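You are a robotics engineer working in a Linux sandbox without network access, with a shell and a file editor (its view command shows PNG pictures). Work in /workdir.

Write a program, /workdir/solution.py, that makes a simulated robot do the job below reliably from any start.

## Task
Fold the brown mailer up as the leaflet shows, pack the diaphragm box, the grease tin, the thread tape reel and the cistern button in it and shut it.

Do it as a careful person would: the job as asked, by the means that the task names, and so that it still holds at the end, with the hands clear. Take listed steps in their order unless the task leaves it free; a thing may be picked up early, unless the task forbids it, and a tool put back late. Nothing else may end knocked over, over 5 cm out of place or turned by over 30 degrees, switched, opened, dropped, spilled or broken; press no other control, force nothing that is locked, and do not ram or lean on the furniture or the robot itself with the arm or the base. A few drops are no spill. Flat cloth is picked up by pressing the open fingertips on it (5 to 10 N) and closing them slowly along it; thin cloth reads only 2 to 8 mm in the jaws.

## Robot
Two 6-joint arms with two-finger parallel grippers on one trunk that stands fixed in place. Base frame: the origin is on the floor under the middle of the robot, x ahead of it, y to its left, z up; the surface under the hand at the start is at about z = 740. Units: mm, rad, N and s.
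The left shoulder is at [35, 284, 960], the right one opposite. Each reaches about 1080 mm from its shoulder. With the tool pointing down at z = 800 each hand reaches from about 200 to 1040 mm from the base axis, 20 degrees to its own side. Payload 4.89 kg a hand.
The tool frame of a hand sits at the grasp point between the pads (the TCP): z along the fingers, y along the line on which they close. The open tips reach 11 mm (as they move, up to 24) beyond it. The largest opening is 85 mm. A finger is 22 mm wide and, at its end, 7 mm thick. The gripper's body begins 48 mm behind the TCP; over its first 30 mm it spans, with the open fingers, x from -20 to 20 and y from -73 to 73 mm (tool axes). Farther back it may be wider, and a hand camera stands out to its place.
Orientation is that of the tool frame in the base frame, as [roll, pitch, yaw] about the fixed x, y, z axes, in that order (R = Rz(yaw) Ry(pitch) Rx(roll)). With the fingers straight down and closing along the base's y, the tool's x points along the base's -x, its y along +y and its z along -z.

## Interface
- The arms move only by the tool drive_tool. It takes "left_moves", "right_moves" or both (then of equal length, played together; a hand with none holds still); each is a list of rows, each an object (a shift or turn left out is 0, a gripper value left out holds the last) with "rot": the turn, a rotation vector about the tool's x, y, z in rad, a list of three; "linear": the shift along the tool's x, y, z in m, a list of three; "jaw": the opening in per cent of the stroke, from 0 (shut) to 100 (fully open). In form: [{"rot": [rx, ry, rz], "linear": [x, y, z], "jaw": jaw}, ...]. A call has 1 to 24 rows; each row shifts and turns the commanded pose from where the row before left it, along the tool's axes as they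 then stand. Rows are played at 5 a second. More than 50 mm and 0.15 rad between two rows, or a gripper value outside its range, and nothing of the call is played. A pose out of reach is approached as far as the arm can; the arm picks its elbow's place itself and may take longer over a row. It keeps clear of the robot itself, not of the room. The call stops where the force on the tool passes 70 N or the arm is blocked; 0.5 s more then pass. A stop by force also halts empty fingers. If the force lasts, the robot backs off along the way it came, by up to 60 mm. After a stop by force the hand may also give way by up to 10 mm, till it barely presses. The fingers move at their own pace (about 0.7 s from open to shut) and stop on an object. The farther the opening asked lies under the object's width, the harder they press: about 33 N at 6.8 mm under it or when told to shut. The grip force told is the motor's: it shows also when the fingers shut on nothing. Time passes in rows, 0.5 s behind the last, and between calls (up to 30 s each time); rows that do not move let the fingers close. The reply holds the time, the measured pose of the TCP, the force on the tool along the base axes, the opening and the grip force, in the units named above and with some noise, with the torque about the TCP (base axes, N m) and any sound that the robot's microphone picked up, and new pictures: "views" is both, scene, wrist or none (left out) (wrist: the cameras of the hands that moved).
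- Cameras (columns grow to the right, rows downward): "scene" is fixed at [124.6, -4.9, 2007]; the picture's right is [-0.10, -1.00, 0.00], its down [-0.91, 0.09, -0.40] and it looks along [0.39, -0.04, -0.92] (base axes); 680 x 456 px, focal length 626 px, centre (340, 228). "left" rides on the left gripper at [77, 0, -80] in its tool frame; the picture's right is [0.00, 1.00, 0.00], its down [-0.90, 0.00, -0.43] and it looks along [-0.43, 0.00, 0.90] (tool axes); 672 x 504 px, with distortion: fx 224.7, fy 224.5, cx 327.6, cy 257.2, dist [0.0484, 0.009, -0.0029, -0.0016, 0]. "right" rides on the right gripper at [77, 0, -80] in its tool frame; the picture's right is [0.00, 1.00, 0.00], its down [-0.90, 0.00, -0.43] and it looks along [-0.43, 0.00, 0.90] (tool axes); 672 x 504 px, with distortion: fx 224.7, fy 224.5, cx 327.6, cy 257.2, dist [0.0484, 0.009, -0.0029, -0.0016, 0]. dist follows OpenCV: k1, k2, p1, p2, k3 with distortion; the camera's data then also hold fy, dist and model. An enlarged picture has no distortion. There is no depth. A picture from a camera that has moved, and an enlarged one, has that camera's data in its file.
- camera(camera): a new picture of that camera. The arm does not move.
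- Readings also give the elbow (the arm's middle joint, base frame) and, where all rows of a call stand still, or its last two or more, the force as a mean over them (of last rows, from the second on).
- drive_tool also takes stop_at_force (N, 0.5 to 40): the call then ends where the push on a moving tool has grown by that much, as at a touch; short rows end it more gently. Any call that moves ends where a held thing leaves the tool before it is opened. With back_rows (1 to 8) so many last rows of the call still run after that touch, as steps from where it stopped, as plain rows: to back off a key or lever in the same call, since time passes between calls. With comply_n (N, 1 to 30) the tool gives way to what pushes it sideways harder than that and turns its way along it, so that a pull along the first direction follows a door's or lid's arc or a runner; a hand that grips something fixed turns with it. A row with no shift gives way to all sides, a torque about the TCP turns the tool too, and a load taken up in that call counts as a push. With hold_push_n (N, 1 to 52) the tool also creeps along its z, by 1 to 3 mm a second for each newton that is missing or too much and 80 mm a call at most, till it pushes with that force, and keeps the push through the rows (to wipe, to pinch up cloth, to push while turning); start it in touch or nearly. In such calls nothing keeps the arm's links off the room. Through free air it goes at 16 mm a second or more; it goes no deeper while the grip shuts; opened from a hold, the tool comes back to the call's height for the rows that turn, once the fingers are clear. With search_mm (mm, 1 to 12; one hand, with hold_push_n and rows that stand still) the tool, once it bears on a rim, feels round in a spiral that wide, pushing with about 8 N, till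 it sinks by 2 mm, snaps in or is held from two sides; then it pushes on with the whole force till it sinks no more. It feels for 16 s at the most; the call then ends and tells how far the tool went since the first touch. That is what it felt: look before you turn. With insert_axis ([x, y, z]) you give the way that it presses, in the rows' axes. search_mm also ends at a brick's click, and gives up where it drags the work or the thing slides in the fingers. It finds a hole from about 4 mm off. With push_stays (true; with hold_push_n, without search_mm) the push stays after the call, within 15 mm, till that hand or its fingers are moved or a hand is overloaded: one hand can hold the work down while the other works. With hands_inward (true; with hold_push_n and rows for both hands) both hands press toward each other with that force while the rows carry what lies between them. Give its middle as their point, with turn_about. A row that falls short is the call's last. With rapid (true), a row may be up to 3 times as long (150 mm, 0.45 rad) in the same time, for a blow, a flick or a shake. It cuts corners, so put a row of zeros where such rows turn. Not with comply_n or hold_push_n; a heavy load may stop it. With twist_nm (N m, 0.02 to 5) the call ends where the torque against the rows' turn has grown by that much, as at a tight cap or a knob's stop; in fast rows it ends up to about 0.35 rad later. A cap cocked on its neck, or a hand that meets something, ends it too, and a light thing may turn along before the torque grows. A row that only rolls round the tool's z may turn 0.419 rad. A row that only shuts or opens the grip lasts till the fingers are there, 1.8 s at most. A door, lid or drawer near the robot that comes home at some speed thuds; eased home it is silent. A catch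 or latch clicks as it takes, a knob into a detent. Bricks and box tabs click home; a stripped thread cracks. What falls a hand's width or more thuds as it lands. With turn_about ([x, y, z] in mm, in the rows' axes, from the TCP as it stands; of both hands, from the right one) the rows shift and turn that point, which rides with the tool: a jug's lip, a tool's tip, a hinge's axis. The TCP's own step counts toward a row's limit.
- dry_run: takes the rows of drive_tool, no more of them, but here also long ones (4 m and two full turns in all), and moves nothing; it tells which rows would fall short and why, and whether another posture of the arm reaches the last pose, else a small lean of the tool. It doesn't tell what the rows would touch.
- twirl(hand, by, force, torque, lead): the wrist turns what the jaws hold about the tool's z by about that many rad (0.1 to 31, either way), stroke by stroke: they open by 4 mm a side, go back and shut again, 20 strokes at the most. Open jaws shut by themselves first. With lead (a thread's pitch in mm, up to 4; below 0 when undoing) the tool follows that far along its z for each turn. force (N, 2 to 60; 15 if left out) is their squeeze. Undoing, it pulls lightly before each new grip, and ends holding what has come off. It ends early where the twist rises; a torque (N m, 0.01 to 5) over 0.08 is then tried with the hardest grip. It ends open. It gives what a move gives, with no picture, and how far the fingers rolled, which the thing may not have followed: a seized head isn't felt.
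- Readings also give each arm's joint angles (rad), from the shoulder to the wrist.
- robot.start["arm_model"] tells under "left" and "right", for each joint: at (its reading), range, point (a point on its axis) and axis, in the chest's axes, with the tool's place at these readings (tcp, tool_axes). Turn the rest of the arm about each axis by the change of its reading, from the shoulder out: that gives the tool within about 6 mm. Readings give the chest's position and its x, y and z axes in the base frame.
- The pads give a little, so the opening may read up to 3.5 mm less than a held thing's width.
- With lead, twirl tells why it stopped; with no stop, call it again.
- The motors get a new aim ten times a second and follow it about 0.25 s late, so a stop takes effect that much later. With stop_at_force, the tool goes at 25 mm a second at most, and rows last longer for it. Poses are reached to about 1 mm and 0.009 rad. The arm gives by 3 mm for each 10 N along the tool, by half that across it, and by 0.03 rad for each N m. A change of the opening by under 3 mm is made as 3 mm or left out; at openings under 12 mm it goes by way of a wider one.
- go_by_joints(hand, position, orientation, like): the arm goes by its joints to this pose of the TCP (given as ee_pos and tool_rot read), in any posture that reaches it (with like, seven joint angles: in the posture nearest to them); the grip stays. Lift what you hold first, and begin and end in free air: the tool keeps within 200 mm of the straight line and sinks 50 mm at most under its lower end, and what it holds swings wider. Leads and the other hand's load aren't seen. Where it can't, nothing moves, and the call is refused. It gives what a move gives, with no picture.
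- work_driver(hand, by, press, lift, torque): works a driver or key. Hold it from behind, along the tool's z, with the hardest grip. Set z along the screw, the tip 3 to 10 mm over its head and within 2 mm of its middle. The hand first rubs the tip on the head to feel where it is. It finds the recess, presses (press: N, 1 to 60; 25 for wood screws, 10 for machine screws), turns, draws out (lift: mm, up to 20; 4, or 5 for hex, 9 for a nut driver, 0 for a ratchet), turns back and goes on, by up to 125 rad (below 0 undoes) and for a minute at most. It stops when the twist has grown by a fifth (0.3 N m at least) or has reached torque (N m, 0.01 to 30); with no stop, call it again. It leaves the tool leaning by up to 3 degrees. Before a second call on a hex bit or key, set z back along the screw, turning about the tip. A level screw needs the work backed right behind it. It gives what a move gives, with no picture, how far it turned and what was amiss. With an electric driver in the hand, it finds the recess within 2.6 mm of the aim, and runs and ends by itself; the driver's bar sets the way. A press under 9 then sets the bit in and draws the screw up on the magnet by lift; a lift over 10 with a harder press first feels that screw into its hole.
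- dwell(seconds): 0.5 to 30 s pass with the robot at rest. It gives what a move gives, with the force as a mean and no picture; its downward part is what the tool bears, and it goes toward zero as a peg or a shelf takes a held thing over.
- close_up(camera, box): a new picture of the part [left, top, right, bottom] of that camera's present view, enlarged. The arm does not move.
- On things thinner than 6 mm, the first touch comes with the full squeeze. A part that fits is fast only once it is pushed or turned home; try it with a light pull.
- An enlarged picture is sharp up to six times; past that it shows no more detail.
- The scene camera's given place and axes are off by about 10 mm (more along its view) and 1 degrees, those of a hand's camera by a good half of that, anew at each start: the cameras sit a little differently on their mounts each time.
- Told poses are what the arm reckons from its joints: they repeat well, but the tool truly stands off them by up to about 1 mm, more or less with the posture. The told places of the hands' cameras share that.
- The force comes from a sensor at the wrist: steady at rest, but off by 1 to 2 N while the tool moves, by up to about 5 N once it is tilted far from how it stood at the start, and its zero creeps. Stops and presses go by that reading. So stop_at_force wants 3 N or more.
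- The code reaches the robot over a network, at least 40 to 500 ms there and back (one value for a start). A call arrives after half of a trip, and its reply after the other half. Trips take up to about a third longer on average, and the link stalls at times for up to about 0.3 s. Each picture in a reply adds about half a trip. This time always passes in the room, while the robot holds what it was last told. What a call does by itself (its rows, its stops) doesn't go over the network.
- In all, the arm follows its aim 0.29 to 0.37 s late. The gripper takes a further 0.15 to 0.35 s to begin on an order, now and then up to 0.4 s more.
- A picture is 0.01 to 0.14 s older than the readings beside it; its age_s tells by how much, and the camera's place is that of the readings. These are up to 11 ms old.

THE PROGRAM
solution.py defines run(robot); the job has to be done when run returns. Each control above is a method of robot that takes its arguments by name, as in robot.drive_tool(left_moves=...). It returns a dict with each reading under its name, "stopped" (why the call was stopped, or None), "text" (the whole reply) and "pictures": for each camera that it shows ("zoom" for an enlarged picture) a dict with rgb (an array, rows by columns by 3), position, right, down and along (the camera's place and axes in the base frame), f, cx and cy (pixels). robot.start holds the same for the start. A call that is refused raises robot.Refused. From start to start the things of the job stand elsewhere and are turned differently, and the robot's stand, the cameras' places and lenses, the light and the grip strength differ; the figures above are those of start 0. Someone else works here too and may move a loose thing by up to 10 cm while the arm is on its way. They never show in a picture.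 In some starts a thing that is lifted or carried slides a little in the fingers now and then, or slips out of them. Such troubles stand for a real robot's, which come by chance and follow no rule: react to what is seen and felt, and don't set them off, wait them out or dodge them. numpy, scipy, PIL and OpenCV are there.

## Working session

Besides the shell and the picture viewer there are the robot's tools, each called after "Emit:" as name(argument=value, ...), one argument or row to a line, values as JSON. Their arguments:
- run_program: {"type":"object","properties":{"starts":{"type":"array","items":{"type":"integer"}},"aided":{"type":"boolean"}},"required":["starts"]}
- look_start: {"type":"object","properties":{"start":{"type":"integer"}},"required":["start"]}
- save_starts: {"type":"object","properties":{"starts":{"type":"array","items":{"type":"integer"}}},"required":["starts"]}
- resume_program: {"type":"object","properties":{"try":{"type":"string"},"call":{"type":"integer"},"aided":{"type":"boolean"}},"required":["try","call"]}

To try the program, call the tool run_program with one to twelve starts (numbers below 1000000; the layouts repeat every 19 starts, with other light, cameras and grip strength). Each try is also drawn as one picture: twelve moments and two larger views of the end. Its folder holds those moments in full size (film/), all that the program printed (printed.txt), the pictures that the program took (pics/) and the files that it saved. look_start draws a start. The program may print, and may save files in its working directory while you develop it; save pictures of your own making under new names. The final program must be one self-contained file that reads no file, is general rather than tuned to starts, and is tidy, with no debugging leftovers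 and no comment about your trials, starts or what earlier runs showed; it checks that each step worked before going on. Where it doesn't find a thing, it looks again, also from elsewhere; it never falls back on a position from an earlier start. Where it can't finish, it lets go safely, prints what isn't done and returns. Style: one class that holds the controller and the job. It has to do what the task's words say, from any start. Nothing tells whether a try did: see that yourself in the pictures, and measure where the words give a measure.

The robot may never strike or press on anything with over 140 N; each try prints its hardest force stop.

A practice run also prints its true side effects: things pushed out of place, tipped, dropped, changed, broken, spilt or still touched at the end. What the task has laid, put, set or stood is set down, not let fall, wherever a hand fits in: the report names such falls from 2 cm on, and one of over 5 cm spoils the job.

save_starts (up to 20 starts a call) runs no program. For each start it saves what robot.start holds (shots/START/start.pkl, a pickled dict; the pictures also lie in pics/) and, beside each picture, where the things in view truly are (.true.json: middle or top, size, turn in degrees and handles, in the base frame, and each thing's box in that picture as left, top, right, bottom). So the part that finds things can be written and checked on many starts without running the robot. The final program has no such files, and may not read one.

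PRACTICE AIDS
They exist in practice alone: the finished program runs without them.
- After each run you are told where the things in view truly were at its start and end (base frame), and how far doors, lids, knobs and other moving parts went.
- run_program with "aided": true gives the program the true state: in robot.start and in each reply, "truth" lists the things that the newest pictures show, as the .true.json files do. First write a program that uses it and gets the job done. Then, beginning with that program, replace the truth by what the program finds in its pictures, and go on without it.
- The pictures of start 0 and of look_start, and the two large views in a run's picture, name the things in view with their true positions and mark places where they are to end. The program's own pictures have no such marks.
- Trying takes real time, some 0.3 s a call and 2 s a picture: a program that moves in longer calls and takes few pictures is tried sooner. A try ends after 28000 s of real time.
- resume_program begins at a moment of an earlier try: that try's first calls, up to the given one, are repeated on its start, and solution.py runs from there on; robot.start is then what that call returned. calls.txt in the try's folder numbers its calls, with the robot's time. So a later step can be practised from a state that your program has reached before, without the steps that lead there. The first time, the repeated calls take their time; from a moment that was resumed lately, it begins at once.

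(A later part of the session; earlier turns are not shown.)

```bash
cd /workdir; sed -n 430,860p dev/main.py
```

```text
        drop = (brown[:, 4:-8] - brown[:, 8:-4]) * (card[:, :-12] > .2) * (card[:, 12:] < .14)
        best = drop.argmax(1)
        slope = np.maximum(0, -np.take_along_axis(np.diff(brown), best[:, None] + np.arange(1, 11), 1)) ** 2
        offset = steps[best + 1] + .25 + .5 * (slope @ np.arange(10)) / (slope.sum(1) + 1e-9)
        match = dict(panel=panel, point=point + CARD * Z * upper, normal=normal, found=drop.max(1) > 5,
                     pixel=pixel + offset[:, None] * normal)
        return {key: values[keep] for key, values in match.items()}

    def fit(self, views, shape, spread, calibrate=False):
        """Fits the quantities in spread, and on demand the cameras' mounts, to the card's border in the views.

        Returns the shape and the share of its silhouette that was found in the pictures."""
        names = list(spread)
        prior = np.r_[[shape[name] for name in names], np.zeros(12 * calibrate)]
        scale = np.r_[list(spread.values()), [5, 5, 8, .6, .6, .6] * 2 * calibrate]
        state = prior.copy()

        def unpack(state):
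            mounts = dict(zip(HANDS, state[-12:].reshape(2, 6))) if calibrate else self.mounts
            return {**shape, **dict(zip(names, state))}, mounts

        def misses(state):
            trial, mounts = unpack(state)
            return np.concatenate([np.sum((self.project(view, placed(trial, m['panel'], m['point']), mounts) - m['pixel']) * m['normal'], 1)
                                   for view, m in zip(views, matches)])

        for reach in (14, 10, 6, 4, 3, 3):
            trial, self.mounts = unpack(state)
            matches = [self.match_rim(view, trial, reach) for view in views]
            found, miss = np.concatenate([m['found'] for m in matches]), misses(state)
            slopes = 100 * np.array([misses(state + .01 * step) - miss for step in np.eye(len(state))]).T
            change = np.zeros(len(state))
            for width in (reach / 2, reach / 3, reach / 4, reach / 4):
                weight = found / (1 + ((miss + slopes @ change) / width) ** 2) ** 2 / 4
                change = np.linalg.solve(slopes.T * weight @ slopes + np.diag(scale ** -2.),
                                         (prior - state) / scale ** 2 - slopes.T @ (weight * miss))
            state = state + change
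        shape, self.mounts = unpack(state)
        return shape, np.sum(found & (abs(miss) < 2)) / max(40, len(miss))

    def search_blank(self, views):
        """The rough pose of the flat blank anywhere on the table."""
        xs, ys = np.arange(-600., 600, 4), np.arange(150., 1250, 4)
        card, seen = self.lay_out(views, lambda view: np.float32(view['card'] > .2), xs, ys, CARD)
        votes = ((2 * card - 1) * seen).sum(0) / np.maximum(1, seen.sum(0))
        best = -np.inf,
        for yaw in range(-180, 180, 4):
            inside = np.zeros((131, 131), np.uint8)
            for _, _, _, outline in PANELS.values():
                cv2.fillPoly(inside, [np.int32(((outline - MIDDLE) @ turn(Z, yaw).T)[:, 1::-1] * 4 + 65 * 16)], 1, shift=4)
            template = 2. * inside - cv2.dilate(inside, np.ones((11, 11), np.uint8))
            _, score, _, (column, row) = cv2.minMaxLoc(correlate(votes, template))
            best = max(best, (score, yaw, xs[row], ys[column]))
        x, y, _ = vec(*best[2:], 0) - turn(Z, best[1]) @ MIDDLE
        return {**dict.fromkeys(PANELS, 0.), 'x': x, 'y': y, 'yaw': float(best[1])}

    def search_edge(self, views):
        """The y of the table's front edge: its wooden face seen from in front, a step in colour from behind."""
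        xs, ys = np.arange(-360., 360, 4), np.arange(270., 760, .5)
        images, seen = self.lay_out(views, lambda view: np.log(view['rgb'] + 10), xs, ys, 0)
        step = (images[:, :, :-8] - images[:, :, 8:]).reshape(len(views), 18, 10, -1, 3).mean(2)
        seen = (seen[:, :, :-8] & seen[:, :, 8:]).reshape(len(views), 18, 10, -1).all(2)
        ys = ys[4:-4]
        in_front = np.array([view['position'][1] < ys - 30 for view in views])[:, None]
        votes = np.tanh(np.where(in_front, step[..., 0] - step[..., 2], np.linalg.norm(step, axis=3)) / .3) * seen
        score = (votes.sum(0) / (seen.sum(0) + .5)).mean(0)
        return ys[score.argmax()] if score.max() > .25 else None

    @staticmethod
    def tint(name, rgb):
        """How much each pixel has of the thing's own colour; for the bright metal button, of any other's."""
        r, g, b = np.moveaxis(rgb, -1, 0)
        amounts = {REEL: r - g - abs(g - b), TIN: 2 * g - b - r, BOX: b - r}
        amount = amounts.get(name, np.max(list(amounts.values()), 0))
        return np.clip(7 * amount / (rgb.max(-1) + 15) - 1.4, 0, 1)

    def match_thing(self, name, views, centre, span, cell):
        """Score, place and turn of the best match for a thing's top within span of centre, on centre's level."""
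        half = int(44 / cell)
        xs, ys = (c + cell * np.arange(-half - s // cell, half + s // cell + 1) for c, s in zip(centre, span))
        images, seen = self.lay_out(views, lambda view: view['rgb'], xs, ys, centre[2] + OUTLINE_LEVEL[name])
        edges, colour, total = 0, 0, .02
        for view, image, visible in zip(views, images, seen):
            x, y, z = view['position']
            weight = cv2.erode(np.uint8(visible), np.ones((5, 5))) * (9e4 / ((xs[:, None] - x) ** 2 + (ys - y) ** 2 + (z - 20) ** 2)) ** 2
            level = cv2.GaussianBlur(np.log(image + 10), (0, 0), .8)
            slope = (cv2.Sobel(level, -1, 0, 1) + 1j * cv2.Sobel(level, -1, 1, 0)) / (8 * cell)
            edges = edges + weight * (slope ** 2).sum(2) / ((abs(slope) ** 2).sum(2) + .0012 / cell)
            colour, total = colour + weight * self.tint(name, image), total + weight
        edges, colour = edges / total, colour / total
        u, v = np.mgrid[-half:half + 1, -half:half + 1] * cell
        best = -np.inf,
        for yaw in np.arange(0, 180, 3 * cell) if name == BOX else [0.]:
            if name == BOX:
                a, b = abs(u * cos(yaw) + v * sin(yaw)) - BOX_LENGTH / 2, abs(v * cos(yaw) - u * sin(yaw)) - WIDTH[name] / 2
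                outside, normal = np.maximum(a, b), math.radians(yaw) + np.pi / 2 * (b > a)
            else:
                outside, normal = np.hypot(u, v) - WIDTH[name] / 2, np.arctan2(v, u)
            line = np.exp(-(outside / max(1., .6 * cell)) ** 2)
            score = (correlate(edges.real, line * np.cos(2 * normal)) + correlate(edges.imag, line * np.sin(2 * normal))) / line.sum()
            share = correlate(colour, (outside < -1) / np.sum(outside < -1))
            score *= np.clip({BUTTON: 1.3 - 3 * share, BOX: 8 * share}.get(name, 2 * share), 0, 1)
            _, peak, _, (column, row) = cv2.minMaxLoc(score[half:-half, half:-half])
            best = max(best, (peak, xs[half + row], ys[half + column], yaw))
        return best[0], vec(best[1], best[2], centre[2]), best[3]

    def spot(self, name, views, centres=None, span=(600, 290)):
        """Notes where a thing lies if the views show it near one of the centres, else anywhere on the table."""
        score, place, yaw = max((self.match_thing(name, views, centre, span, 2.) for centre in centres or [vec(0, self.edge + 300, 0)]),
                                key=lambda match: match[0])
        if score > .45:
            score, place, yaw = self.match_thing(name, views, place, (5, 5), .7)
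        if score > .5:
            self.things[name] = place, yaw
        return score > .5

    # ---------------------------------------------------------------- finding

    def survey(self):
        """Finds the blank, calibrates the hand cameras on its outline, and finds the edge and the things."""
        for attempt in range(3):
            centre = vec(40 * attempt, -20 * attempt, 20 * attempt)
            views = self.look_from(centre, 200, 380, 260) + self.look_from(centre, 230, 700, 310)
            self.shape = self.search_blank(views)
            for pose in (150, -20, 230, 90), (150, 20, 230), (150, -40, 110):
                views += self.look_from(self.middle(), *pose)
            self.shape, agreement = self.fit(views, self.search_blank(views), dict(x=50, y=50, yaw=20), calibrate=True)
            self.edge = self.search_edge(views)
            if agreement > .85 and self.edge:
                break
        else:
            raise RuntimeError("the blank or the table's edge was not found")
        for name in WIDTH:
            if not self.spot(name, views):
                self.find(name)

    def find(self, name):
        """Looks round the table for a thing."""
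        centre = vec(WORK_X, self.edge, 0)
        for x, y, z, side, back in ((200, 170, 270, 0, 0), (400, 170, 270, 0, 0), (380, 310, 300, 0, -15),
                                    (160, 310, 320, 0, -15), (380, 30, 270, 0, 0), (420, 250, 270, -15, 0)):
            if self.spot(name, self.look_from(centre, x, y, z, 0, side, back)):
                return
        raise RuntimeError(f'the {name} was not found')

    def flat(self):
        return not any(self.shape[name] for name in PANELS)

    def middle(self):
        origin, axes = panel_frames(self.shape)['base']
        return origin + axes @ MIDDLE

    def recognise(self, views, ranges):
        """Fits the mailer to the views, first where it is expected and then ever farther from there."""
        changing = [name for names, _ in ranges for name in np.ravel(names)]
        spread = {name: 6 if name in changing else 2 for name in list(PANELS)[1:] if self.shape[name] or name in changing}
        spread.update(x=20, y=20, yaw=10)
        for steps in ((), (4, 2), (20, 8, 3)):
            shape = self.scan(views, self.shape, ranges)
            for step in steps:
                shifts = step * np.arange(-6, 7)
                shape = self.scan(views, shape, [(('x', 'y'), product(shape['x'] + shifts, shape['y'] + shifts)),
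                                                 ('yaw', shape['yaw'] + shifts / 3), *ranges])
            shape, _ = self.fit(views, shape, spread)
            shape = self.scan(views, dict(self.shape, x=shape['x'], y=shape['y'], yaw=shape['yaw']), ranges)
            shape, agreement = self.fit(views, shape, spread)
            if agreement > .7:
                self.shape = shape
                return True
        return False

    def observe(self, *ranges):
        """Measures the mailer's pose and its folds; ranges holds (panels, angles) for folds that may have changed."""
        flat = self.flat() and not ranges
        height, lean = (100, 48) if self.shape['lid'] > 80 else (215, 22)
        for raised in (0, 70):
            centre = self.middle() - 30 * Y if flat else vec(self.shape['x'], self.shape['y'], 0)
            ready = [[(centre + (s * 185, -15, 170), attitude(0, s * 22), 0)] for s in SIDES]
            self.use_table_frame()
            if not flat:
                self.move(*ready)
            views = self.look_from(centre, 190, 60, height + raised, side=lean)
            if not flat:
                self.move(*ready)
            if self.recognise(views, ranges):
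                self.use_mailer_frame()
                return views
            if flat:
                self.shape = self.search_blank(views)
        raise RuntimeError('the mailer was not recognised')

    # ---------------------------------------------------------------- taking and setting down

    def clearance(self, name, tip, R, width):
        """The least room between the open hand at a thing and the other things or the mailer."""
        fingers = [tip + s * (width / 2 + 7) * R[:, 1] for s in SIDES]
        room = [np.linalg.norm((finger - place)[:2]) - 12 - (35 if other == BOX else WIDTH[other] / 2)
                for other, (place, _) in self.things.items() if other != name and place[2] + HEIGHT[other] > tip[2]
                for finger in fingers]
        card = placed(self.shape, *RIM[:2])
        card = card[card[:, 2] > 8]
        balls = [((0, s * y, -z), radius) for s in SIDES for y, z, radius in ((width / 2 + 6, 25, 12), (50, 80, 22))]
        for centre, radius in balls + [((70, 0, -110), 35), ((0, 0, -160), 62)]:
            room += list(np.linalg.norm(card - tip - R @ centre, axis=1) - radius)
        return min(room, default=99)

    def choose_grasp(self, name, leans, lengthwise):
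        """Hand, axes and width of the best grasp that is within reach, or None."""
        place, yaw = self.things[name]
        hand = HANDS[int(place[0] > WORK_X)]
        away = place - SHOULDERS[hand]
        facing = math.degrees(math.atan2(-away[0], away[1]))
        if name == BOX:
            ways = [(wrap(yaw + 90 * k), WIDTH[BOX] if k % 2 else BOX_LENGTH) for k in range(4) if k % 2 or lengthwise]
        else:
            ways = [(spin, WIDTH[name]) for spin in range(-90, 91, 15)]
        best, least = None, np.inf
        for spin, width in ways:
            for lean in leans:
                R = turn(Z, spin) @ attitude(back=-lean)
                room = self.clearance(name, place + 7 * Z, R, width + 22)
                cost = abs(spin - facing / 2) / 10 + lean + width + 5 * max(0, 12 - room)
                if abs(spin) <= 105 and room > -3 and spare_reach(hand, place + 7 * Z, R) > 0 and cost < least:
                    best, least = (hand, R, width), cost
        return best

    def pick(self, name, depth, leans, lengthwise=False):
        """Takes a thing with the fingertips depth above its foot; gives hand and width, or None for no grasp."""
        for _ in range(6):
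            grasp = self.choose_grasp(name, leans, lengthwise)
            if not grasp:
                return None
            (hand, R, width), (place, yaw) = grasp, self.things[name]
            self.approach(hand, place, R, width + 22)
            if not self.spot(name, self.look(hand), [place], (120, 120)):
                self.find(name)
                continue
            if np.linalg.norm(self.things[name][0] - place) > 10 or abs(wrap(2 * (self.things[name][1] - yaw))) > 20:
                continue
            R, place = turn(Z, wrap(2 * (self.things[name][1] - yaw)) / 2) @ R, self.things[name][0]
            self.go(hand, (place + 50 * Z, R), (place + 27 * Z, R))
            if self.go(hand, (place + depth * Z, R), speed=25, stop_at_force=7):
                self.go(hand, (place + depth * Z, R, width + 4))
                if abs(self.grip(hand, width - 8) - width + 1) < 3.5:
                    self.carrying = hand
                    return hand, width
                self.grip(hand, width + 22)
            self.go(hand, (place + 75 * Z, R), speed=100)
        raise RuntimeError(f'the {name} could not be taken')

    def approach(self, hand, place, R, width):
        """Brings one open hand over a place on the table, round the mailer, and the other out of its way."""
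        self.use_table_frame()
        paths = []
        for other, side in zip(HANDS, SIDES):
            here = self.tip(other)[0]
            path = [((here[0], here[1], max(here[2], 75)), None)]
            if other == hand:
                path += [(place + 75 * Z + max(0, here[2] - 130) * Z, R, width), (place + 75 * Z, R)]
            elif side * (here[0] - place[0]) < 330:
                path += [((place[0] + side * 340, self.edge + 100, 220), attitude())]
            paths.append(path)
        self.move(*paths)

    def check_held(self, name, hand, width):
        if abs(self.now[hand + '_grip_width'] - width + 1) > 4.5:
            raise RuntimeError(f'the {name} slipped out')

    def set_down(self, name, hand, width, tip):
        """Lowers the held thing till it touches, with the fingertips near tip, and opens the hand."""
        self.go(hand, (tip + 12 * Z, None), speed=80)
        self.check_held(name, hand, width)
        self.go(hand, (tip - 5 * Z, None), speed=10, stop_at_force=4)
        self.carrying = None
        self.go(hand, (self.tip(hand)[0] + .5 * Z, None))
        self.grip(hand, width + 8)

    def in_the_way(self, places):
        """Which places the blank sweeps over on its way to the edge, or the hands need for folding."""
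        near = abs(places[:, 0] - WORK_X) < 270
        if self.flat():
            rim = np.vstack([RIM[1][::3], [(x, y, 0) for x, y in oblong(-160, 160, -75, 75)]]) - MIDDLE
            for middle, yaw in self.blank_route():
                near |= np.linalg.norm(places[:, None] - middle - rim @ turn(Z, yaw).T, axis=2).min(1) < 62
        return near

    def park(self, name):
        """Sets a thing aside where it is out of the way and easy to take."""
        for _ in range(4):
            try:
                held = self.pick(name, 5, (PACKING_LEAN, 20, 28), lengthwise=True)
                if not held:
                    break
                (hand, width), start = held, self.things[name][0]
                tip, R = self.tip(hand)
                side = SIDES[HANDS.index(hand)]
                spots = np.array([(WORK_X + side * x, self.edge + y, 0) for x in range(290, 560, 10) for y in range(70, 291, 10)])
                cost = np.linalg.norm(spots - start, axis=1) + abs(spots[:, 0] - WORK_X) / 2
                for shift in (0, 12 * X, -12 * X, 12 * Y, -12 * Y):
                    cost += 1000 * self.in_the_way(spots + shift)
                for other, (place, _) in self.things.items():
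                    cost += 50 * (other != name) * np.maximum(0, 98 - np.linalg.norm(spots - place, axis=1))
                spot = spots[cost.argmin()]
                spin = math.degrees(math.atan2(-R[1, 1], -R[0, 1]))
                self.go(hand, (tip + 30 * Z, R), speed=100)
                self.go(hand, ((tip[0], min(tip[1], self.edge + 300), tip[2] + 30), R), (spot + 35 * Z, turn(Z, -spin) @ R), speed=160)
                self.set_down(name, hand, width, spot + 5 * Z)
                self.things[name] = spot, self.things[name][1] - spin
                self.go(hand, (spot + 75 * Z, None, width + 22))
                if self.spot(name, self.look(hand), [spot], (30, 30)):
                    return
            except RuntimeError as error:
                print(f'Setting the {name} aside:', error)
                self.withdraw()
        raise RuntimeError(f'the {name} could not be set aside')

    # ---------------------------------------------------------------- bringing the blank to the edge

    def blank_route(self):
        """The blank's middle and yaw, step by step: toward the edge, along it, round, and out over it."""
        (x, y, _), yaw = self.middle(), wrap(self.shape['yaw'] - 15) + 15
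        turning = WORK_X + 2 * max(0, self.edge - 530) * (yaw < -85), self.edge + 150
        stations = vec((x, y, yaw), (x, turning[1], yaw), (*turning, yaw), (*turning, 0), (WORK_X, self.edge + OVER_EDGE + MIDDLE[1], 0))
        return [(vec(x, y, 0), yaw) for a, b in zip(stations, stations[1:])
                for x, y, yaw in np.linspace(a, b, 1 + math.ceil(max(abs(b - a) / (20, 20, 5))))[1:]]

    def skimming(self, point, R):
        """The pose of shut fingers that skim the table at a point, just high enough to pass over its edge."""
        return against(vec(*point[:2], np.interp(point[1] - self.edge, (0, 30), (1, -.4))), Z, R), R

    def shove(self, holds, route):
        """Sets each shut hand against the card's edge at a hold (tip, way out, axes) and takes it along a route."""
        shape, start = self.shape, self.middle()
        self.move(*[[(p + out + 110 * Z, R, 0)] for p, out, R in holds], rate=42)
        if self.flat():
            self.shape, agreement = self.fit(self.look(*HANDS), shape, dict(x=10, y=10, yaw=5))
            moved, self.shape = np.linalg.norm(self.middle() - start), shape
            if agreement < .35 or moved > 10:
                return
        self.move(*[[(p + out + 10 * Z, R)] for p, out, R in holds])
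        self.use_table_frame()
        way = [(start, shape['yaw'], 1), (start, shape['yaw'], 0)] + [(middle, yaw, 0) for middle, yaw in route]
        self.move(*[[self.skimming(middle + turn(Z, yaw) @ (p + gap * out - MIDDLE), turn(Z, yaw) @ R) for middle, yaw, gap in way]
                    for p, out, R in holds], stop_at_force=16)
        middle, yaw = route[-1]
        x, y, _ = middle - turn(Z, yaw) @ MIDDLE
        self.shape = {**shape, 'x': x, 'y': y, 'yaw': wrap(yaw)}
        self.move(*[[(self.tip(hand)[0] + turn(Z, yaw) @ out / 3 + z * Z, None) for z in (1, 110)] for hand, (_, out, _) in zip(HANDS, holds)])

    def draw_blank_in(self):
        """Presses on the blank with one hand and draws it nearer, for when it lies too far off for both."""
        start, R = self.middle() - 50 * Y + CARD * Z, attitude(back=-25)
        hand = HANDS[int(start[0] > 0)]
        self.approach(hand, start, R, 0)
        self.go(hand, (start + 15 * Z, R))
        self.press(hand, start, 10)
        end = self.tip(hand)[0] - 70 * Y
        self.go(hand, (end, R), speed=50)
        self.go(hand, (end + 100 * Z, R))

    def turn_blank(self):
        """Holds the blank between two diagonally opposite notches and takes it as far as the arms allow.

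        The hold is loose where the fingers turn it by the short ears instead of the long linings."""
        self.use_mailer_frame()
        route, best, least = self.blank_route(), None, np.inf
        yaw = route[0][1]
        for x, y in oblong(-1, 1, -1, 1):
            notch, out = vec(150.3 * x, 65.7 * y, 0), vec(11 * x, 11 * y, 0)
            slant = wrap(math.degrees(math.atan2(notch[1], notch[0])) + yaw)
            spare = min(spare_reach(hand, self.origin + self.axes @ (notch + out) * s, attitude()) for hand, s in zip(HANDS, SIDES))
            loose = x * y * yaw < 0
            part = [(middle, angle) for middle, angle in route
                    if abs(slant + angle - yaw) <= max(71, abs(slant)) + .1 and abs(angle) >= loose * min(28, abs(yaw) - .1)]
            cost = abs(part[-1][1]) + loose
            if abs(slant) < 76 and spare > 0 and cost < least:
                R = attitude(spin=0 if cos((yaw + part[-1][1]) / 2) > 0 else 180)
                best, least = ([(s * notch, s * out, R) for s in SIDES], part), cost
        if best:
            self.shove(*best)
        else:
            self.draw_blank_in()

    def square_up(self, play=3):
        """Pushes the two linings till the front wall's crease lies on the table's edge, within play."""
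        for _ in range(4):
            self.use_mailer_frame()
            goal = vec(self.middle()[0], self.edge + OVER_EDGE + MIDDLE[1], 0)
            ways = vec(*[self.edge + OVER_EDGE - (self.origin + self.axes @ (s * 174, 0, 0))[1] for s in SIDES])
            if abs(ways.mean()) < play and abs(ways[1] - ways[0]) < 4 * play:
                return
            ends = np.where(ways + .35 * ways[::-1] > 0, -1, 1)
            self.shove([(vec(s * 174, end * 63.2, 0), 12 * end * Y, attitude(0, s * 12)) for s, end in zip(SIDES, ends)], [(goal, 0.)])
            self.observe()
        raise RuntimeError("the mailer could not be set square at the table's edge")

    def place_blank(self):
        for _ in range(14):
            blocking = [name for name, (place, _) in self.things.items() if self.in_the_way(place[None])[0]]
            for name in blocking:
                self.park(name)
            if not blocking:
                if abs(wrap(self.shape['yaw'])) < 20 and abs(self.middle()[0] - WORK_X) < 20:
                    return self.square_up()
                self.attempt('Turning the blank', self.turn_blank)
            views = self.observe()
            for name in WIDTH:
                self.spot(name, views)
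        raise RuntimeError("the blank could not be brought to the table's edge")

    # ---------------------------------------------------------------- folding the tray

    def achieve(self, what, action, ranges, done):
        """Does a folding step, again and harder if need be, until the measured shape says that it is done."""
        for attempt in range(4):
            self.use_mailer_frame()
            self.attempt(what, action, attempt)
            self.observe(*ranges)
            if done(self.shape):
                return
        raise RuntimeError(f'{what} did not work')

    @staticmethod
    def behind_lid(angle, x=None, reach=None):
        """The right fingertip behind the back wall and the lid when these stand at angle."""
        R = attitude(-90, np.interp(angle, (50, 100), (55, 20)), np.interp(angle, (25, 80, 95, 140), (0, 36, 36, 0)))
        x = np.interp(angle, (20, 70, 100, 115), (104, 92, 40, 20)) if x is None else x
        reach = np.interp(angle, (70, 100, 120, 140), (112, 100, 95, 42)) if reach is None else reach
        out = vec(0, sin(angle), -cos(angle))
        return against(vec(x, 56.5 + reach * cos(angle), 1.5 + reach * sin(angle)) + 1.5 * out, out, R), R
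```

```bash
cd /workdir; sed -n 860,1262p dev/main.py
```

```text
    def way_from_lid(self):
        return [self.behind_lid(80, 70, 90), self.behind_lid(65, 110, 100),
                ((170, 130, 100), attitude(-90, 45, 15)), ((210, 110, 130), attitude(-45, 30), 0)]

    def fold_back_wall(self, attempt):
        """Pressing on the overhang tips the lid up for a finger to get under it and fold it far over."""
        up, rod, leant, flank = attitude(), attitude(-90, 55), attitude(back=-18), attitude(-90, -18)
        self.square_up()
        self.move(left=[((0, -100, 120), up, 60), ((0, -100, 12), up)], right=[((190, 168, 120), rod, 0), ((155, 168, 30), rod)])
        self.go('left', ((0, -100, -7), up), speed=40)
        self.go('right', ((145, 168, 13), rod), ((106, 168, 13), rod), speed=100)
        self.go('left', ((0, -100, 3), up), speed=15)
        self.go('left', ((0, -100, 25), up), ((15, -12, 35), leant, 75))
        self.pin('left', (15, -12, CARD), 21)
        self.go('right', *[self.behind_lid(a) for a in (*range(10, 111, 10), *range(100, 39, -10))], speed=100)
        self.go('left', ((15, -12, 15), leant), ((15, -20, 40), leant), ((-172, -10, 50), flank), ((-172, 0, 15), flank), rate=42)
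        self.pin('left', (-172, 0, CARD), 44)
        self.go('right', *[self.behind_lid(a) for a in range(50, 151, 10)], speed=100)
        self.press('right', self.behind_lid(155)[0], 33 + 6 * attempt)
        self.wait(9)
        self.go('right', *[self.behind_lid(a, 20, 42 if a > 105 else 60) for a in range(150, 89, -10)], *self.way_from_lid(), speed=130)
        self.go('left', ((-172, 0, 30), flank), ((-172, -10, 120), flank, 0))

    def ease_lid_back(self, attempt):
        """The lid comes to rest leaning over the base, with its right wing bent by the lifting; this puts both right."""
        leant = attitude(back=-18)
        self.move(left=[((-60, -35, 130), leant, 75), ((0, -12, 35), leant)], right=[((215, 10, 150), attitude(-45, 45), 64)])
        self.pin('left', (0, -12, CARD), 21)
        self.clear_wing(1, 85 - 3 * attempt)
        self.unpin('left')

    @staticmethod
    def before_front_wall(angle, gap=0.):
        """The right fingertip under or before the front wall when that stands at angle."""
        lean = np.interp(angle, (70, 110), (20, 0))
        R, hinge = attitude(0, 17, -lean), vec(40, -56.5, 1.5)
        along, out = vec(0, -cos(angle), sin(angle)), vec(0, -sin(angle), -cos(angle))
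        if angle < 90 - lean:
            face, down = vec(0, cos(lean), sin(lean)), vec(0, sin(lean), -cos(lean))
            return hinge + 48 * along + 1.5 * out + 14 * down - (11 + gap) * face, R
        return against(hinge + np.interp(angle, (100, 160), (34, 42)) * along + (1.5 + gap) * out, out, R), R

    def fold_front_wall(self, attempt):
        post = attitude(0, -19, -11)
        start, R = self.before_front_wall(0, 10)
        self.square_up(5)
        self.move(left=[((-90, -15, 120), post, 0), ((-32, -2, 70), post), ((-32, 11, 20), post)],
                  right=[((200, -40, 150), attitude(0, 18), 0), (start + (20, -18, 100), attitude(0, 18, -15))])
        self.pin('left', (-32, 11, CARD), 40)
        self.go('right', (start + (0, -12, 25), R), (start, R), speed=120)
        self.go('right', *[self.before_front_wall(a) for a in range(0, 111, 10)], speed=55)
        self.go('right', *[self.before_front_wall(a) for a in range(120, 151, 10)], speed=15)
        self.press('right', self.before_front_wall(155)[0], 30 + 6 * attempt)
        self.wait(9)
        self.go('right', *[self.before_front_wall(a) for a in range(150, 69, -10)], self.before_front_wall(70, 15), speed=80)
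        self.go('right', (self.before_front_wall(70, 15)[0] + (40, 0, 90), attitude(0, 20, -10)))
        self.unpin('left')

    @staticmethod
    def outside_ear(side, end, angle, gap=0.):
        """A fingertip outside an ear (end: -1 front, 1 back) when that is turned in by angle."""
        if end > 0:
            R = attitude(0, side * 40, np.interp(angle, (35, 85), (0, -24)))
        else:
            R = attitude(0, side * np.interp(angle, (35, 80), (25, 40)))
        along, out = vec(side * cos(angle), -end * sin(angle), 0), vec(side * sin(angle), end * cos(angle), 0)
        hinge = vec(side * 89.8, end * 56.5, np.interp(angle, (35, 90), (10, 17)))
        return against(hinge + np.interp(angle, (0, 30, 60), (44, 40, 34)) * along + (1.5 + gap) * out, out, R), R

    def fold_ears(self, side):
        """Sweeps the front ear and then the back ear of one side right over, so that they spring back square."""
        work, other = HANDS[::-side]
        post, ears = attitude(0, -side * 14, -17), [f'{work} {end} ear' for end in ('front', 'back')]
        self.square_up(12)
        for end, ear in zip(SIDES, ears):
            angle = np.clip(self.shape[ear], -75, 0)
            start, R = self.outside_ear(side, end, angle, 26)
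            if end < 0:
                self.move(**{other: [((-side * 60, -10, 110), post, 0), ((-side * 25, 6, 20), post)],
                             work: [(start + (side * 40, -10, 100), R, 0)]})
                self.pin(other, (-side * 25, 6, CARD), 28)
            else:
                way = (side * 135, -10), (side * 172, 30), (side * 172, 120), (start[0], 120)
                self.go(work, *[((x, y, 22), R) for x, y in way], speed=130)
            self.go(work, (start, R))
            self.go(work, *[self.outside_ear(side, end, a) for a in np.linspace(angle, 162, 14)], speed=60)
            self.wait(2.5)
            self.go(work, *[self.outside_ear(side, end, a) for a in (145, 125, 105, 88)], speed=60)
            self.shape[ear] = 88.
        self.go(work, ((side * 132, 8, 30), attitude(0, side * 33, -12)), ((side * 160, -10, 110), attitude(0, side * 25)), speed=120)
        self.unpin(other)

    def slide_tray(self, inset):
        """Takes the tray by its front wall and slides it, square to the edge, till its middle is inset behind that."""
        def slide(_):
            R = attitude(90, 8)
            self.go('right', ((60, -60, 120), R, 36), ((38, -60, 70), R), ((34, -59, 22), R), ((34, -56.5, 22), R, 6))
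            self.grip('right', 0)
            self.shape.update(y=self.edge + inset, yaw=0.)
            self.use_mailer_frame()
            self.go('right', ((34, -56.5, 22), R), speed=70)
            self.grip('right', 30)
            self.go('right', ((44, -58, 110), R))

        self.achieve('Sliding the tray', slide, (),
                     lambda shape: abs(shape['y'] - self.edge - inset) < inset / 10 + 3 and abs(shape['yaw']) < 5)

    @staticmethod
    def fork(side, x, y, z, lean, width=40.):
        """The open hand, leant outward, with its inner fingertip x from the tray's middle at height z."""
        reach = width / 2 + 3.75
        R = attitude(0, side * lean, np.interp(lean, (25, 55), (-10, 3)))
        return vec(side * (x + reach * cos(lean)), y, z - reach * sin(lean)), R, width

    def clear_wing(self, side, back):
        """Bends a wing back, out of the way of the side that rises before it, and pushes the back wall to that angle."""
        hand, R = HANDS[side > 0], attitude(-side * 90, side * 55)
        crease, out = vec(side * 81.9, 56.5, 112), side * 15 * X
        self.go(hand, ((side * 165, 48, 140), R, 64), ((side * 130, 48, 125), R), ((side * 97, 48, 112), R), (crease + out, R, 20), speed=130)
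        self.grip(hand, 0)
        self.go(hand, *[(crease + turn(Z, side * a) @ out, turn(Z, side * a) @ R) for a in (12, 24, 36)])
        self.wait(1)
        self.go(hand, *[(crease + turn(Z, side * a) @ out, turn(Z, side * a) @ R) for a in (22, 10)])
        self.grip(hand, 30)
        self.go(hand, (self.tip(hand)[0] + (13.5 + 112 * cos(back)) * Y, None), speed=40)
        self.go(hand, ((side * 100, 64, 114), None), ((side * 165, 68, 140), R), ((side * 215, 10, 140), attitude(-side * 45, side * 45)))
        self.shape[hand + ' wing'] = -10.

    def lift_side(self, side):
        """Stands a side up: a flat one from under its overhanging corner, one that has sprung back by its wall."""
        hand = HANDS[side > 0]
        if self.shape[hand + ' wall'] > 25:
            path = (170, 110, 45), (140, 78, 50), (95, 78, 50), (70, 72, 42)
            return self.go(hand, *[self.fork(side, x, 0, z, lean) for x, z, lean in path], speed=80)
        self.go(hand, self.fork(side, 220, -46, 120, 40, 0), self.fork(side, 220, -48, 25, 58, 0))
        self.go(hand, self.fork(side, 210, -48, -15, 58, 0), self.fork(side, 177, -48, -15, 58, 0), speed=100)
        path = []
        for a in range(0, 91, 10):
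            off = np.interp(a, (0, 30, 90), (16, 6, 3))
            path.append(self.fork(side, 93.3 + 80 * cos(a) + off * sin(a), np.interp(a, (35, 80), (-46, 0)),
                                  1.5 + 80 * sin(a) - off * cos(a), 58, 40 * (a > 60)))
        self.go(hand, *path, speed=80)
        self.go(hand, *[self.fork(side, x, 0, z, lean) for x, z, lean in ((84, 82, 58), (70, 78, 50), (61, 68, 40))], speed=50)

    def seat_lining(self, side):
        """Turns the lining down over the ears, pinches it till its tabs are over their slots and draws it down.

        The outer finger stays by the wall while the hand shuts, so that the tray is not pushed along."""
        hand, up = HANDS[side > 0], attitude(back=-10)
        path = (57, 56, 32), (56, 44, 20), (56, 32, 8), (57, 14, 0)
        self.go(hand, *[self.fork(side, x, 0, z, lean) for x, z, lean in path], speed=50)
        self.go(hand, *[((side * (95.5 - width / 2), 0, 14), up, width) for width in range(36, 15, -4)])
        self.go(hand, ((side * 90.5, 0, 14), up, 0))
        self.grip(hand, 0)
        self.grip(hand, 20)
        idle = self.now[hand + '_force']
        for x in range(97, 106, 2):
            self.go(hand, ((side * x, 0, 14), up), speed=15)
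            if math.dist(self.now[hand + '_force'], idle) > 6:
                break
        self.go(hand, ((side * (x - 8), 0, 8), up), speed=7)
        self.grip(hand, 28)
        self.go(hand, ((side * (x - 10), 0, 20), up), ((side * (x - 11), -12, 72), up))

    def roll_side(self, side, attempt):
        """Rolls a side over the ears and presses on its top till both tabs have clicked home."""
        work, other = HANDS[::-side]
        post, thumb = attitude(-side * 45, -side * 16, -9), attitude(side * 90, 0, -10)
        self.move(**{other: [((-side * 60, -10, 120), post, 0), ((-side * 32, 4, 20), post)]})
        self.pin(other, (-side * 38, 4, CARD), 33)
        if self.shape[work + ' wall'] < 80:
            self.clicks = 0
            back_is_free = self.shape[other + ' wall'] < 80
            if self.shape[work + ' wing'] > -5 or back_is_free and (attempt or self.shape['back'] > 90.3):
                self.clear_wing(side, 85 if back_is_free else 90)
            self.lift_side(side)
            self.seat_lining(side)
        self.go(work, ((side * 89, -22, 76), attitude(side * 45, 0, -12), 0), ((side * 88, -12, 72), thumb))
        for y, force in ((-7, 32), (-24, 42), (8, 42)):
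            self.go(work, ((side * 88, y, 60), thumb), speed=60)
            self.press(work, (side * 87, y, 51), force)
            self.go(work, ((side * 88, y, 62), thumb), speed=60)
            if self.clicks > 1 or not self.clicks and not attempt:
                break
        self.go(work, ((side * 100, -15, 85), thumb), ((side * 150, -35, 120), attitude(side * 45, side * 15, -10)))
        self.unpin(other)
        if self.clicks:
            self.shape.update(front=90., back=90.)

    def raise_walls(self):
        ears = [(f'{hand} {end} ear', range(-65, 16, 10)) for end in ('front', 'back') for hand in HANDS]
        self.achieve('Folding the back wall', self.fold_back_wall,
                     [('back', range(0, 121, 6)), ('lid', range(-6, 25, 3)), ('right wing', range(0, 41, 8)), *ears[2:]],
                     lambda shape: shape['back'] > 88)
        self.achieve('Easing the lid back', self.ease_lid_back, [('back', range(78, 103, 3)), ('right wing', range(-18, 23, 8))],
                     lambda shape: shape['back'] < 93.5)
        self.achieve('Folding the front wall', self.fold_front_wall,
                     [('front', range(0, 91, 6)), *ears[:2]], lambda shape: shape['front'] > 83)

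    def turn_ears_in(self):
        for hand, side in zip(HANDS[::-1], SIDES[::-1]):
            ears = [f'{hand} {end} ear' for end in ('front', 'back')]
            self.achieve(f'Turning the {hand} ears in', lambda _: self.fold_ears(side),
                         [(ear, range(-80, 91, 10)) for ear in ears] + [('back', range(70, 101, 3))],
                         lambda shape: min(shape[ear] for ear in ears) > 55)

    def roll_sides(self):
        states = [(wall, wall / 2, 0) for wall in range(0, 61, 10)] + [(50, 40, 30), (50, 40, 62), (90, 80, 99), (90, 90, 90)]
        self.slide_tray(16)
        for hand, side in zip(HANDS[::-1], SIDES[::-1]):
            self.achieve(f'Rolling the {hand} side', lambda attempt: self.roll_side(side, attempt),
                         [([f'{hand} {part}' for part in ('wall', 'top', 'lining')], states)],
                         lambda shape: self.clicks and shape[hand + ' wall'] > 80)
            self.shape.update({f'{hand} {part}': 90. for part in ('wall', 'top', 'lining')})
        self.slide_tray(90)

    # ---------------------------------------------------------------- packing

    def slot(self, name):
        """Where a thing's foot belongs, in the mailer's frame: the four lie in two stacks, clear of the wings and flap."""
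        x, below = STACKS[name]
        return vec(x, 4, CARD + HEIGHT.get(below, 0))

    def in_frame(self, name):
        return self.axes.T @ (self.things[name][0] - self.origin)

    def stow(self, name):
        depth = 5 if STACKS[name][1] else 7.5
        held = self.pick(name, depth, (PACKING_LEAN,))
        if not held:
            return self.park(name)
        (hand, width), R, goal = held, attitude(back=-PACKING_LEAN), self.slot(name)
        self.use_mailer_frame()
        tip = self.tip(hand)[0]
        if abs(tip[0]) > 100:
            side = np.sign(tip[0])
            self.go(hand, (tip + 30 * Z, None), speed=100)
            self.go(hand, ((side * 215, -15, 36), R), ((side * 145, -8, 78), R), ((side * 70, 0, 78), R), speed=160)
        else:
            self.go(hand, ((tip[0], tip[1], 72), None), speed=100)
        self.go(hand, ((goal[0], goal[1], 70), R), speed=160)
        self.set_down(name, hand, width, goal + depth * Z)
        self.go(hand, ((goal[0], goal[1], 70), R))

    def draw_to_slot(self, name):
        """Holds the tray, presses on a thing that lies askew in it and draws that to its slot or to where it can be taken."""
        self.use_mailer_frame()
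        place, goal = self.in_frame(name), self.slot(name)
        if abs(place[2] - goal[2]) > 5:
            goal = self.slot(REEL)
        side = SIDES[int(place[0] + goal[0] > 0)]
        (hand, other), R, hold = HANDS[::-side], attitude(0, side * 6, -18), attitude(-side * 90, -side * 22)
        top = vec(*np.clip(place[:2], (-55, -30), (55, 25)), place[2] + HEIGHT[name])
        self.move(**{hand: [((side * 215, -20, 120), R, 0), ((top[0], top[1], 75), R), (top + 10 * Z, R)],
                     other: [((-side * 215, -20, 130), hold, 0), ((-side * 100, -15, 75), hold), ((-side * 96, -15, 58), hold)]})
        self.pin(other, (-side * 96, -15, 51), 23)
        self.press(hand, top, 9)
        end = self.tip(hand)[0] + (goal - place) * (1, 1, 0)
        self.go(hand, (end, R), speed=20)
        self.go(hand, ((end[0], end[1], 75), R), speed=60)
        self.go(other, ((-side * 100, -15, 70), hold), ((-side * 215, -20, 130), attitude(0, -side * 22)))

    def seen_in_tray(self, name):
        """Looks into the tray from above and notes the thing's place if it is there."""
        self.use_mailer_frame()
        hand, side = min(zip(HANDS, SIDES), key=lambda pair: abs(self.tip(pair[0])[0][0]))
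        R, here = attitude(back=-PACKING_LEAN), self.tip(hand)[0]
        if abs(here[0]) > 100:
            self.go(hand, ((here[0], here[1], max(here[2], 110)), None), ((side * max(215, abs(here[0])), -15, 130), R))
        views = []
        for x in (-15, 70):
            self.go(hand, ((side * x, 0, 105), R, 80))
            views += self.look(hand)
        self.go(hand, ((side * 215, -20, 120), R))
        return self.spot(name, views, [self.origin + (CARD + z) * Z for z in (0, HEIGHT.get(STACKS[name][1], 19))], (70, 40))

    def pack(self, name):
        action = self.stow
        for attempt in range(8):
            if not self.attempt(f'Packing the {name}', action, name) or attempt:
                self.observe()
            action = self.stow
            if not self.seen_in_tray(name):
                self.find(name)
                continue
            off = self.in_frame(name) - self.slot(name)
            if np.linalg.norm(off) < 8 + attempt:
                return
            if abs(off[2]) < 5 and attempt % 3 < 2 or not self.choose_grasp(name, (PACKING_LEAN,), False):
                action = self.draw_to_slot
        raise RuntimeError(f'the {name} could not be packed')

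    # ---------------------------------------------------------------- the lid

    def use_lid_frame(self):
        """The mailer's frame as it would be if the lid stood exactly upright on a square tray."""
        p, R = panel_frames(self.shape)['lid']
        self.axes = R @ turn(X, -90)
        self.origin = p + R @ (0, 104.4, 1.5) - self.axes @ (0, 56.5, 49.4)

    def fold_wing(self, side):
        """Turns a wing in with the front finger and pinches it flat on the lid."""
        hand, R = HANDS[side > 0], attitude(-side * 90, side * 60)
        arc = [((side * (87.4 + 27 * cos(a) + 1.5 * sin(a)), 77.5 - 27 * sin(a) + 1.5 * cos(a), 98), R) for a in range(0, 91, 15)]
        self.go(hand, ((side * 150, 92, 115), R, 27), ((side * 114, 92, 98), R))
        self.go(hand, *arc, ((side * 40, 50.5, 96), R), speed=60)
        self.go(hand, ((side * 40, 54, 96), R, 12))
        self.grip(hand, 0)

    @staticmethod
    def outside_flap(angle, gap=0.):
        R, along, out = attitude(0, -30), vec(0, -sin(angle), cos(angle)), vec(0, cos(angle), sin(angle))
        return against(vec(-5, 56.5, 159) + 31 * along + (1.5 + gap) * out, out, R), R

    def crease_lid(self, attempt):
        """The right hand holds the lid while the left folds the flap; then each hand creases a wing."""
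        self.use_lid_frame()
        R, start = attitude(-90, 55), self.outside_flap(0, 16)
        self.move(left=[((-200, 20, 240), start[1], 0)], right=[((190, 20, 200), R, 44), ((150, 56.5, 175), R)])
        self.go('right', ((61, 56.5, 112), R), speed=100)
        self.grip('right', 0)
        self.go('left', (start[0] + (-60, 0, 50), None), start)
        self.go('left', *[self.outside_flap(a) for a in (*range(0, 121, 15), 125)], speed=60)
        self.wait(6)
        self.go('left', *[self.outside_flap(a) for a in (105, 85, 65)], self.outside_flap(60, 20),
                ((-170, 70, 200), attitude(45, -45)), speed=130)
        self.fold_wing(-1)
        self.grip('right', 30)
        self.go('right', ((150, 56.5, 170), R))
        self.fold_wing(1)
        self.move(*[[((s * 42, 58.5 - width / 2, 97), None, width) for width in range(16, 45, 4)] + [((s * 42, 36.5, 97), None, 70)]
                    for s in SIDES])
        self.move(*[[((s * 140, 36.5, 120), None), ((s * 190, 10, 170), attitude(-s * 45, s * 30))] for s in SIDES])

    @staticmethod
    def on_lid(angle, gap=0.):
        """The open right hand with its front finger on the lid; from 60 degrees on, its rear one backs the tray."""
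        lean = np.interp(angle, (0, 30, 60, 90), (8, 18, 40, 10))
        along, out, across = vec(0, -sin(angle), cos(angle)), vec(0, cos(angle), sin(angle)), vec(0, cos(lean), -sin(lean))
        reach = np.interp(angle, (0, 20, 40, 60, 75, 90), (86, 80, 66, 52.5, 55, 57))
        tip = vec(-10, 56.5, 49.4) + reach * along + (1.5 + gap) * out + across * (30 + 7.5 * (out @ across > 0))
        return tip + 4.1 * vec(0, sin(lean), cos(lean)), attitude(-90, 22, lean), 60

    @staticmethod
    def on_flap(lid, flap, reach=30., gap=0.):
        R, angle = attitude(0, -18, -33), lid + flap
        along, out = vec(0, -sin(angle), cos(angle)), vec(0, cos(angle), sin(angle))
        return against(vec(-5, 56.5 - 109.6 * sin(lid), 49.4 + 109.6 * cos(lid)) + reach * along + (1.5 + gap) * out, out, R), R

    def tuck_lid_in(self, attempt):
        """The right hand lowers the lid while the left first holds the tray and then guides the flap inside."""
        self.shape.update(lid=90., flap=90.)
        start, (above, R), hold = self.on_lid(-8, gap=8), self.on_flap(58, 55, gap=14), attitude(-90, -22)
        self.move(left=[((-140, -15, 130), hold, 0), ((-100, -15, 75), hold), ((-96, -15, 58), hold)],
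                  right=[(start[0] + (190, 0, 10), start[1], 60), (start[0] + (140, 0, 0), None), start])
        self.pin('left', (-96, -15, 51), 23)
        self.go('right', *[self.on_lid(a) for a in range(-8, 57, 8)], self.on_lid(62), speed=60)
        self.go('left', ((-97, -15, 58), hold), ((-115, -70, 72), attitude(-60, -25, -10)),
                ((-70, -115, above[2]), attitude(-20, -20, -25)), (above, R))
        self.go('left', *[self.on_flap(58, a) for a in range(60, 141, 10)], speed=60)
        for steps in (((63, 139, 29), (68, 136, 26), (71, 132, 21)), ((74, 125, 16), (77, 115, 10))):
            self.move(left=[self.on_flap(*step) for step in steps], right=[self.on_lid(step[0] + 3) for step in steps], speed=30)
        self.go('left', ((-15, -85, 68), R), ((-130, -90, 130), attitude(0, -18, -20)))
        self.go('right', self.on_lid(86), self.on_lid(90), self.on_lid(90, gap=-3.5), speed=25)
        self.wait(8)
        self.go('right', self.on_lid(90, gap=10), self.on_lid(90, gap=90), ((150, -10, 170), None))

    def prepare_lid(self):
        self.observe(('lid', range(-10, 21, 3)))
        wings = [hand + ' wing' for hand in HANDS]
        self.shape.update(dict.fromkeys(wings, 95.), flap=64.)
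        self.achieve('Creasing the lid', self.crease_lid,
                     [('lid', range(-10, 21, 3)), ('flap', range(0, 101, 8))] + [(wing, (0, 20, 40, 100)) for wing in wings],
                     lambda shape: shape['flap'] > 40 and min(shape[wing] for wing in wings) > 60)

    def shut(self):
        self.achieve('Shutting the lid', self.tuck_lid_in, [('lid', range(0, 91, 5)), ('flap', range(50, 91, 10))],
                     lambda shape: shape['lid'] > 82)

    # ---------------------------------------------------------------- the job

    def work(self):
        steps = [('find the mailer and the things', self.survey),
                 ("bring the blank to the table's edge", self.place_blank),
                 ('raise the front and back wall', self.raise_walls),
                 ('turn the ears in', self.turn_ears_in),
                 ('roll the side walls over', self.roll_sides),
                 *[(f'pack the {name}', lambda name=name: self.pack(name)) for name in STACKS],
                 ('fold the wings and the flap', self.prepare_lid),
                 ('shut the lid', self.shut)]
        for index, (_, step) in enumerate(steps):
            try:
                step()
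            except RuntimeError as error:
                print(f'Stopped: {error}. Not done:', '; '.join(what for what, _ in steps[index:]))
                return self.withdraw()
        print('The mailer is folded, packed and shut.')


def run(robot):
    MailerPacker(robot).work()
```

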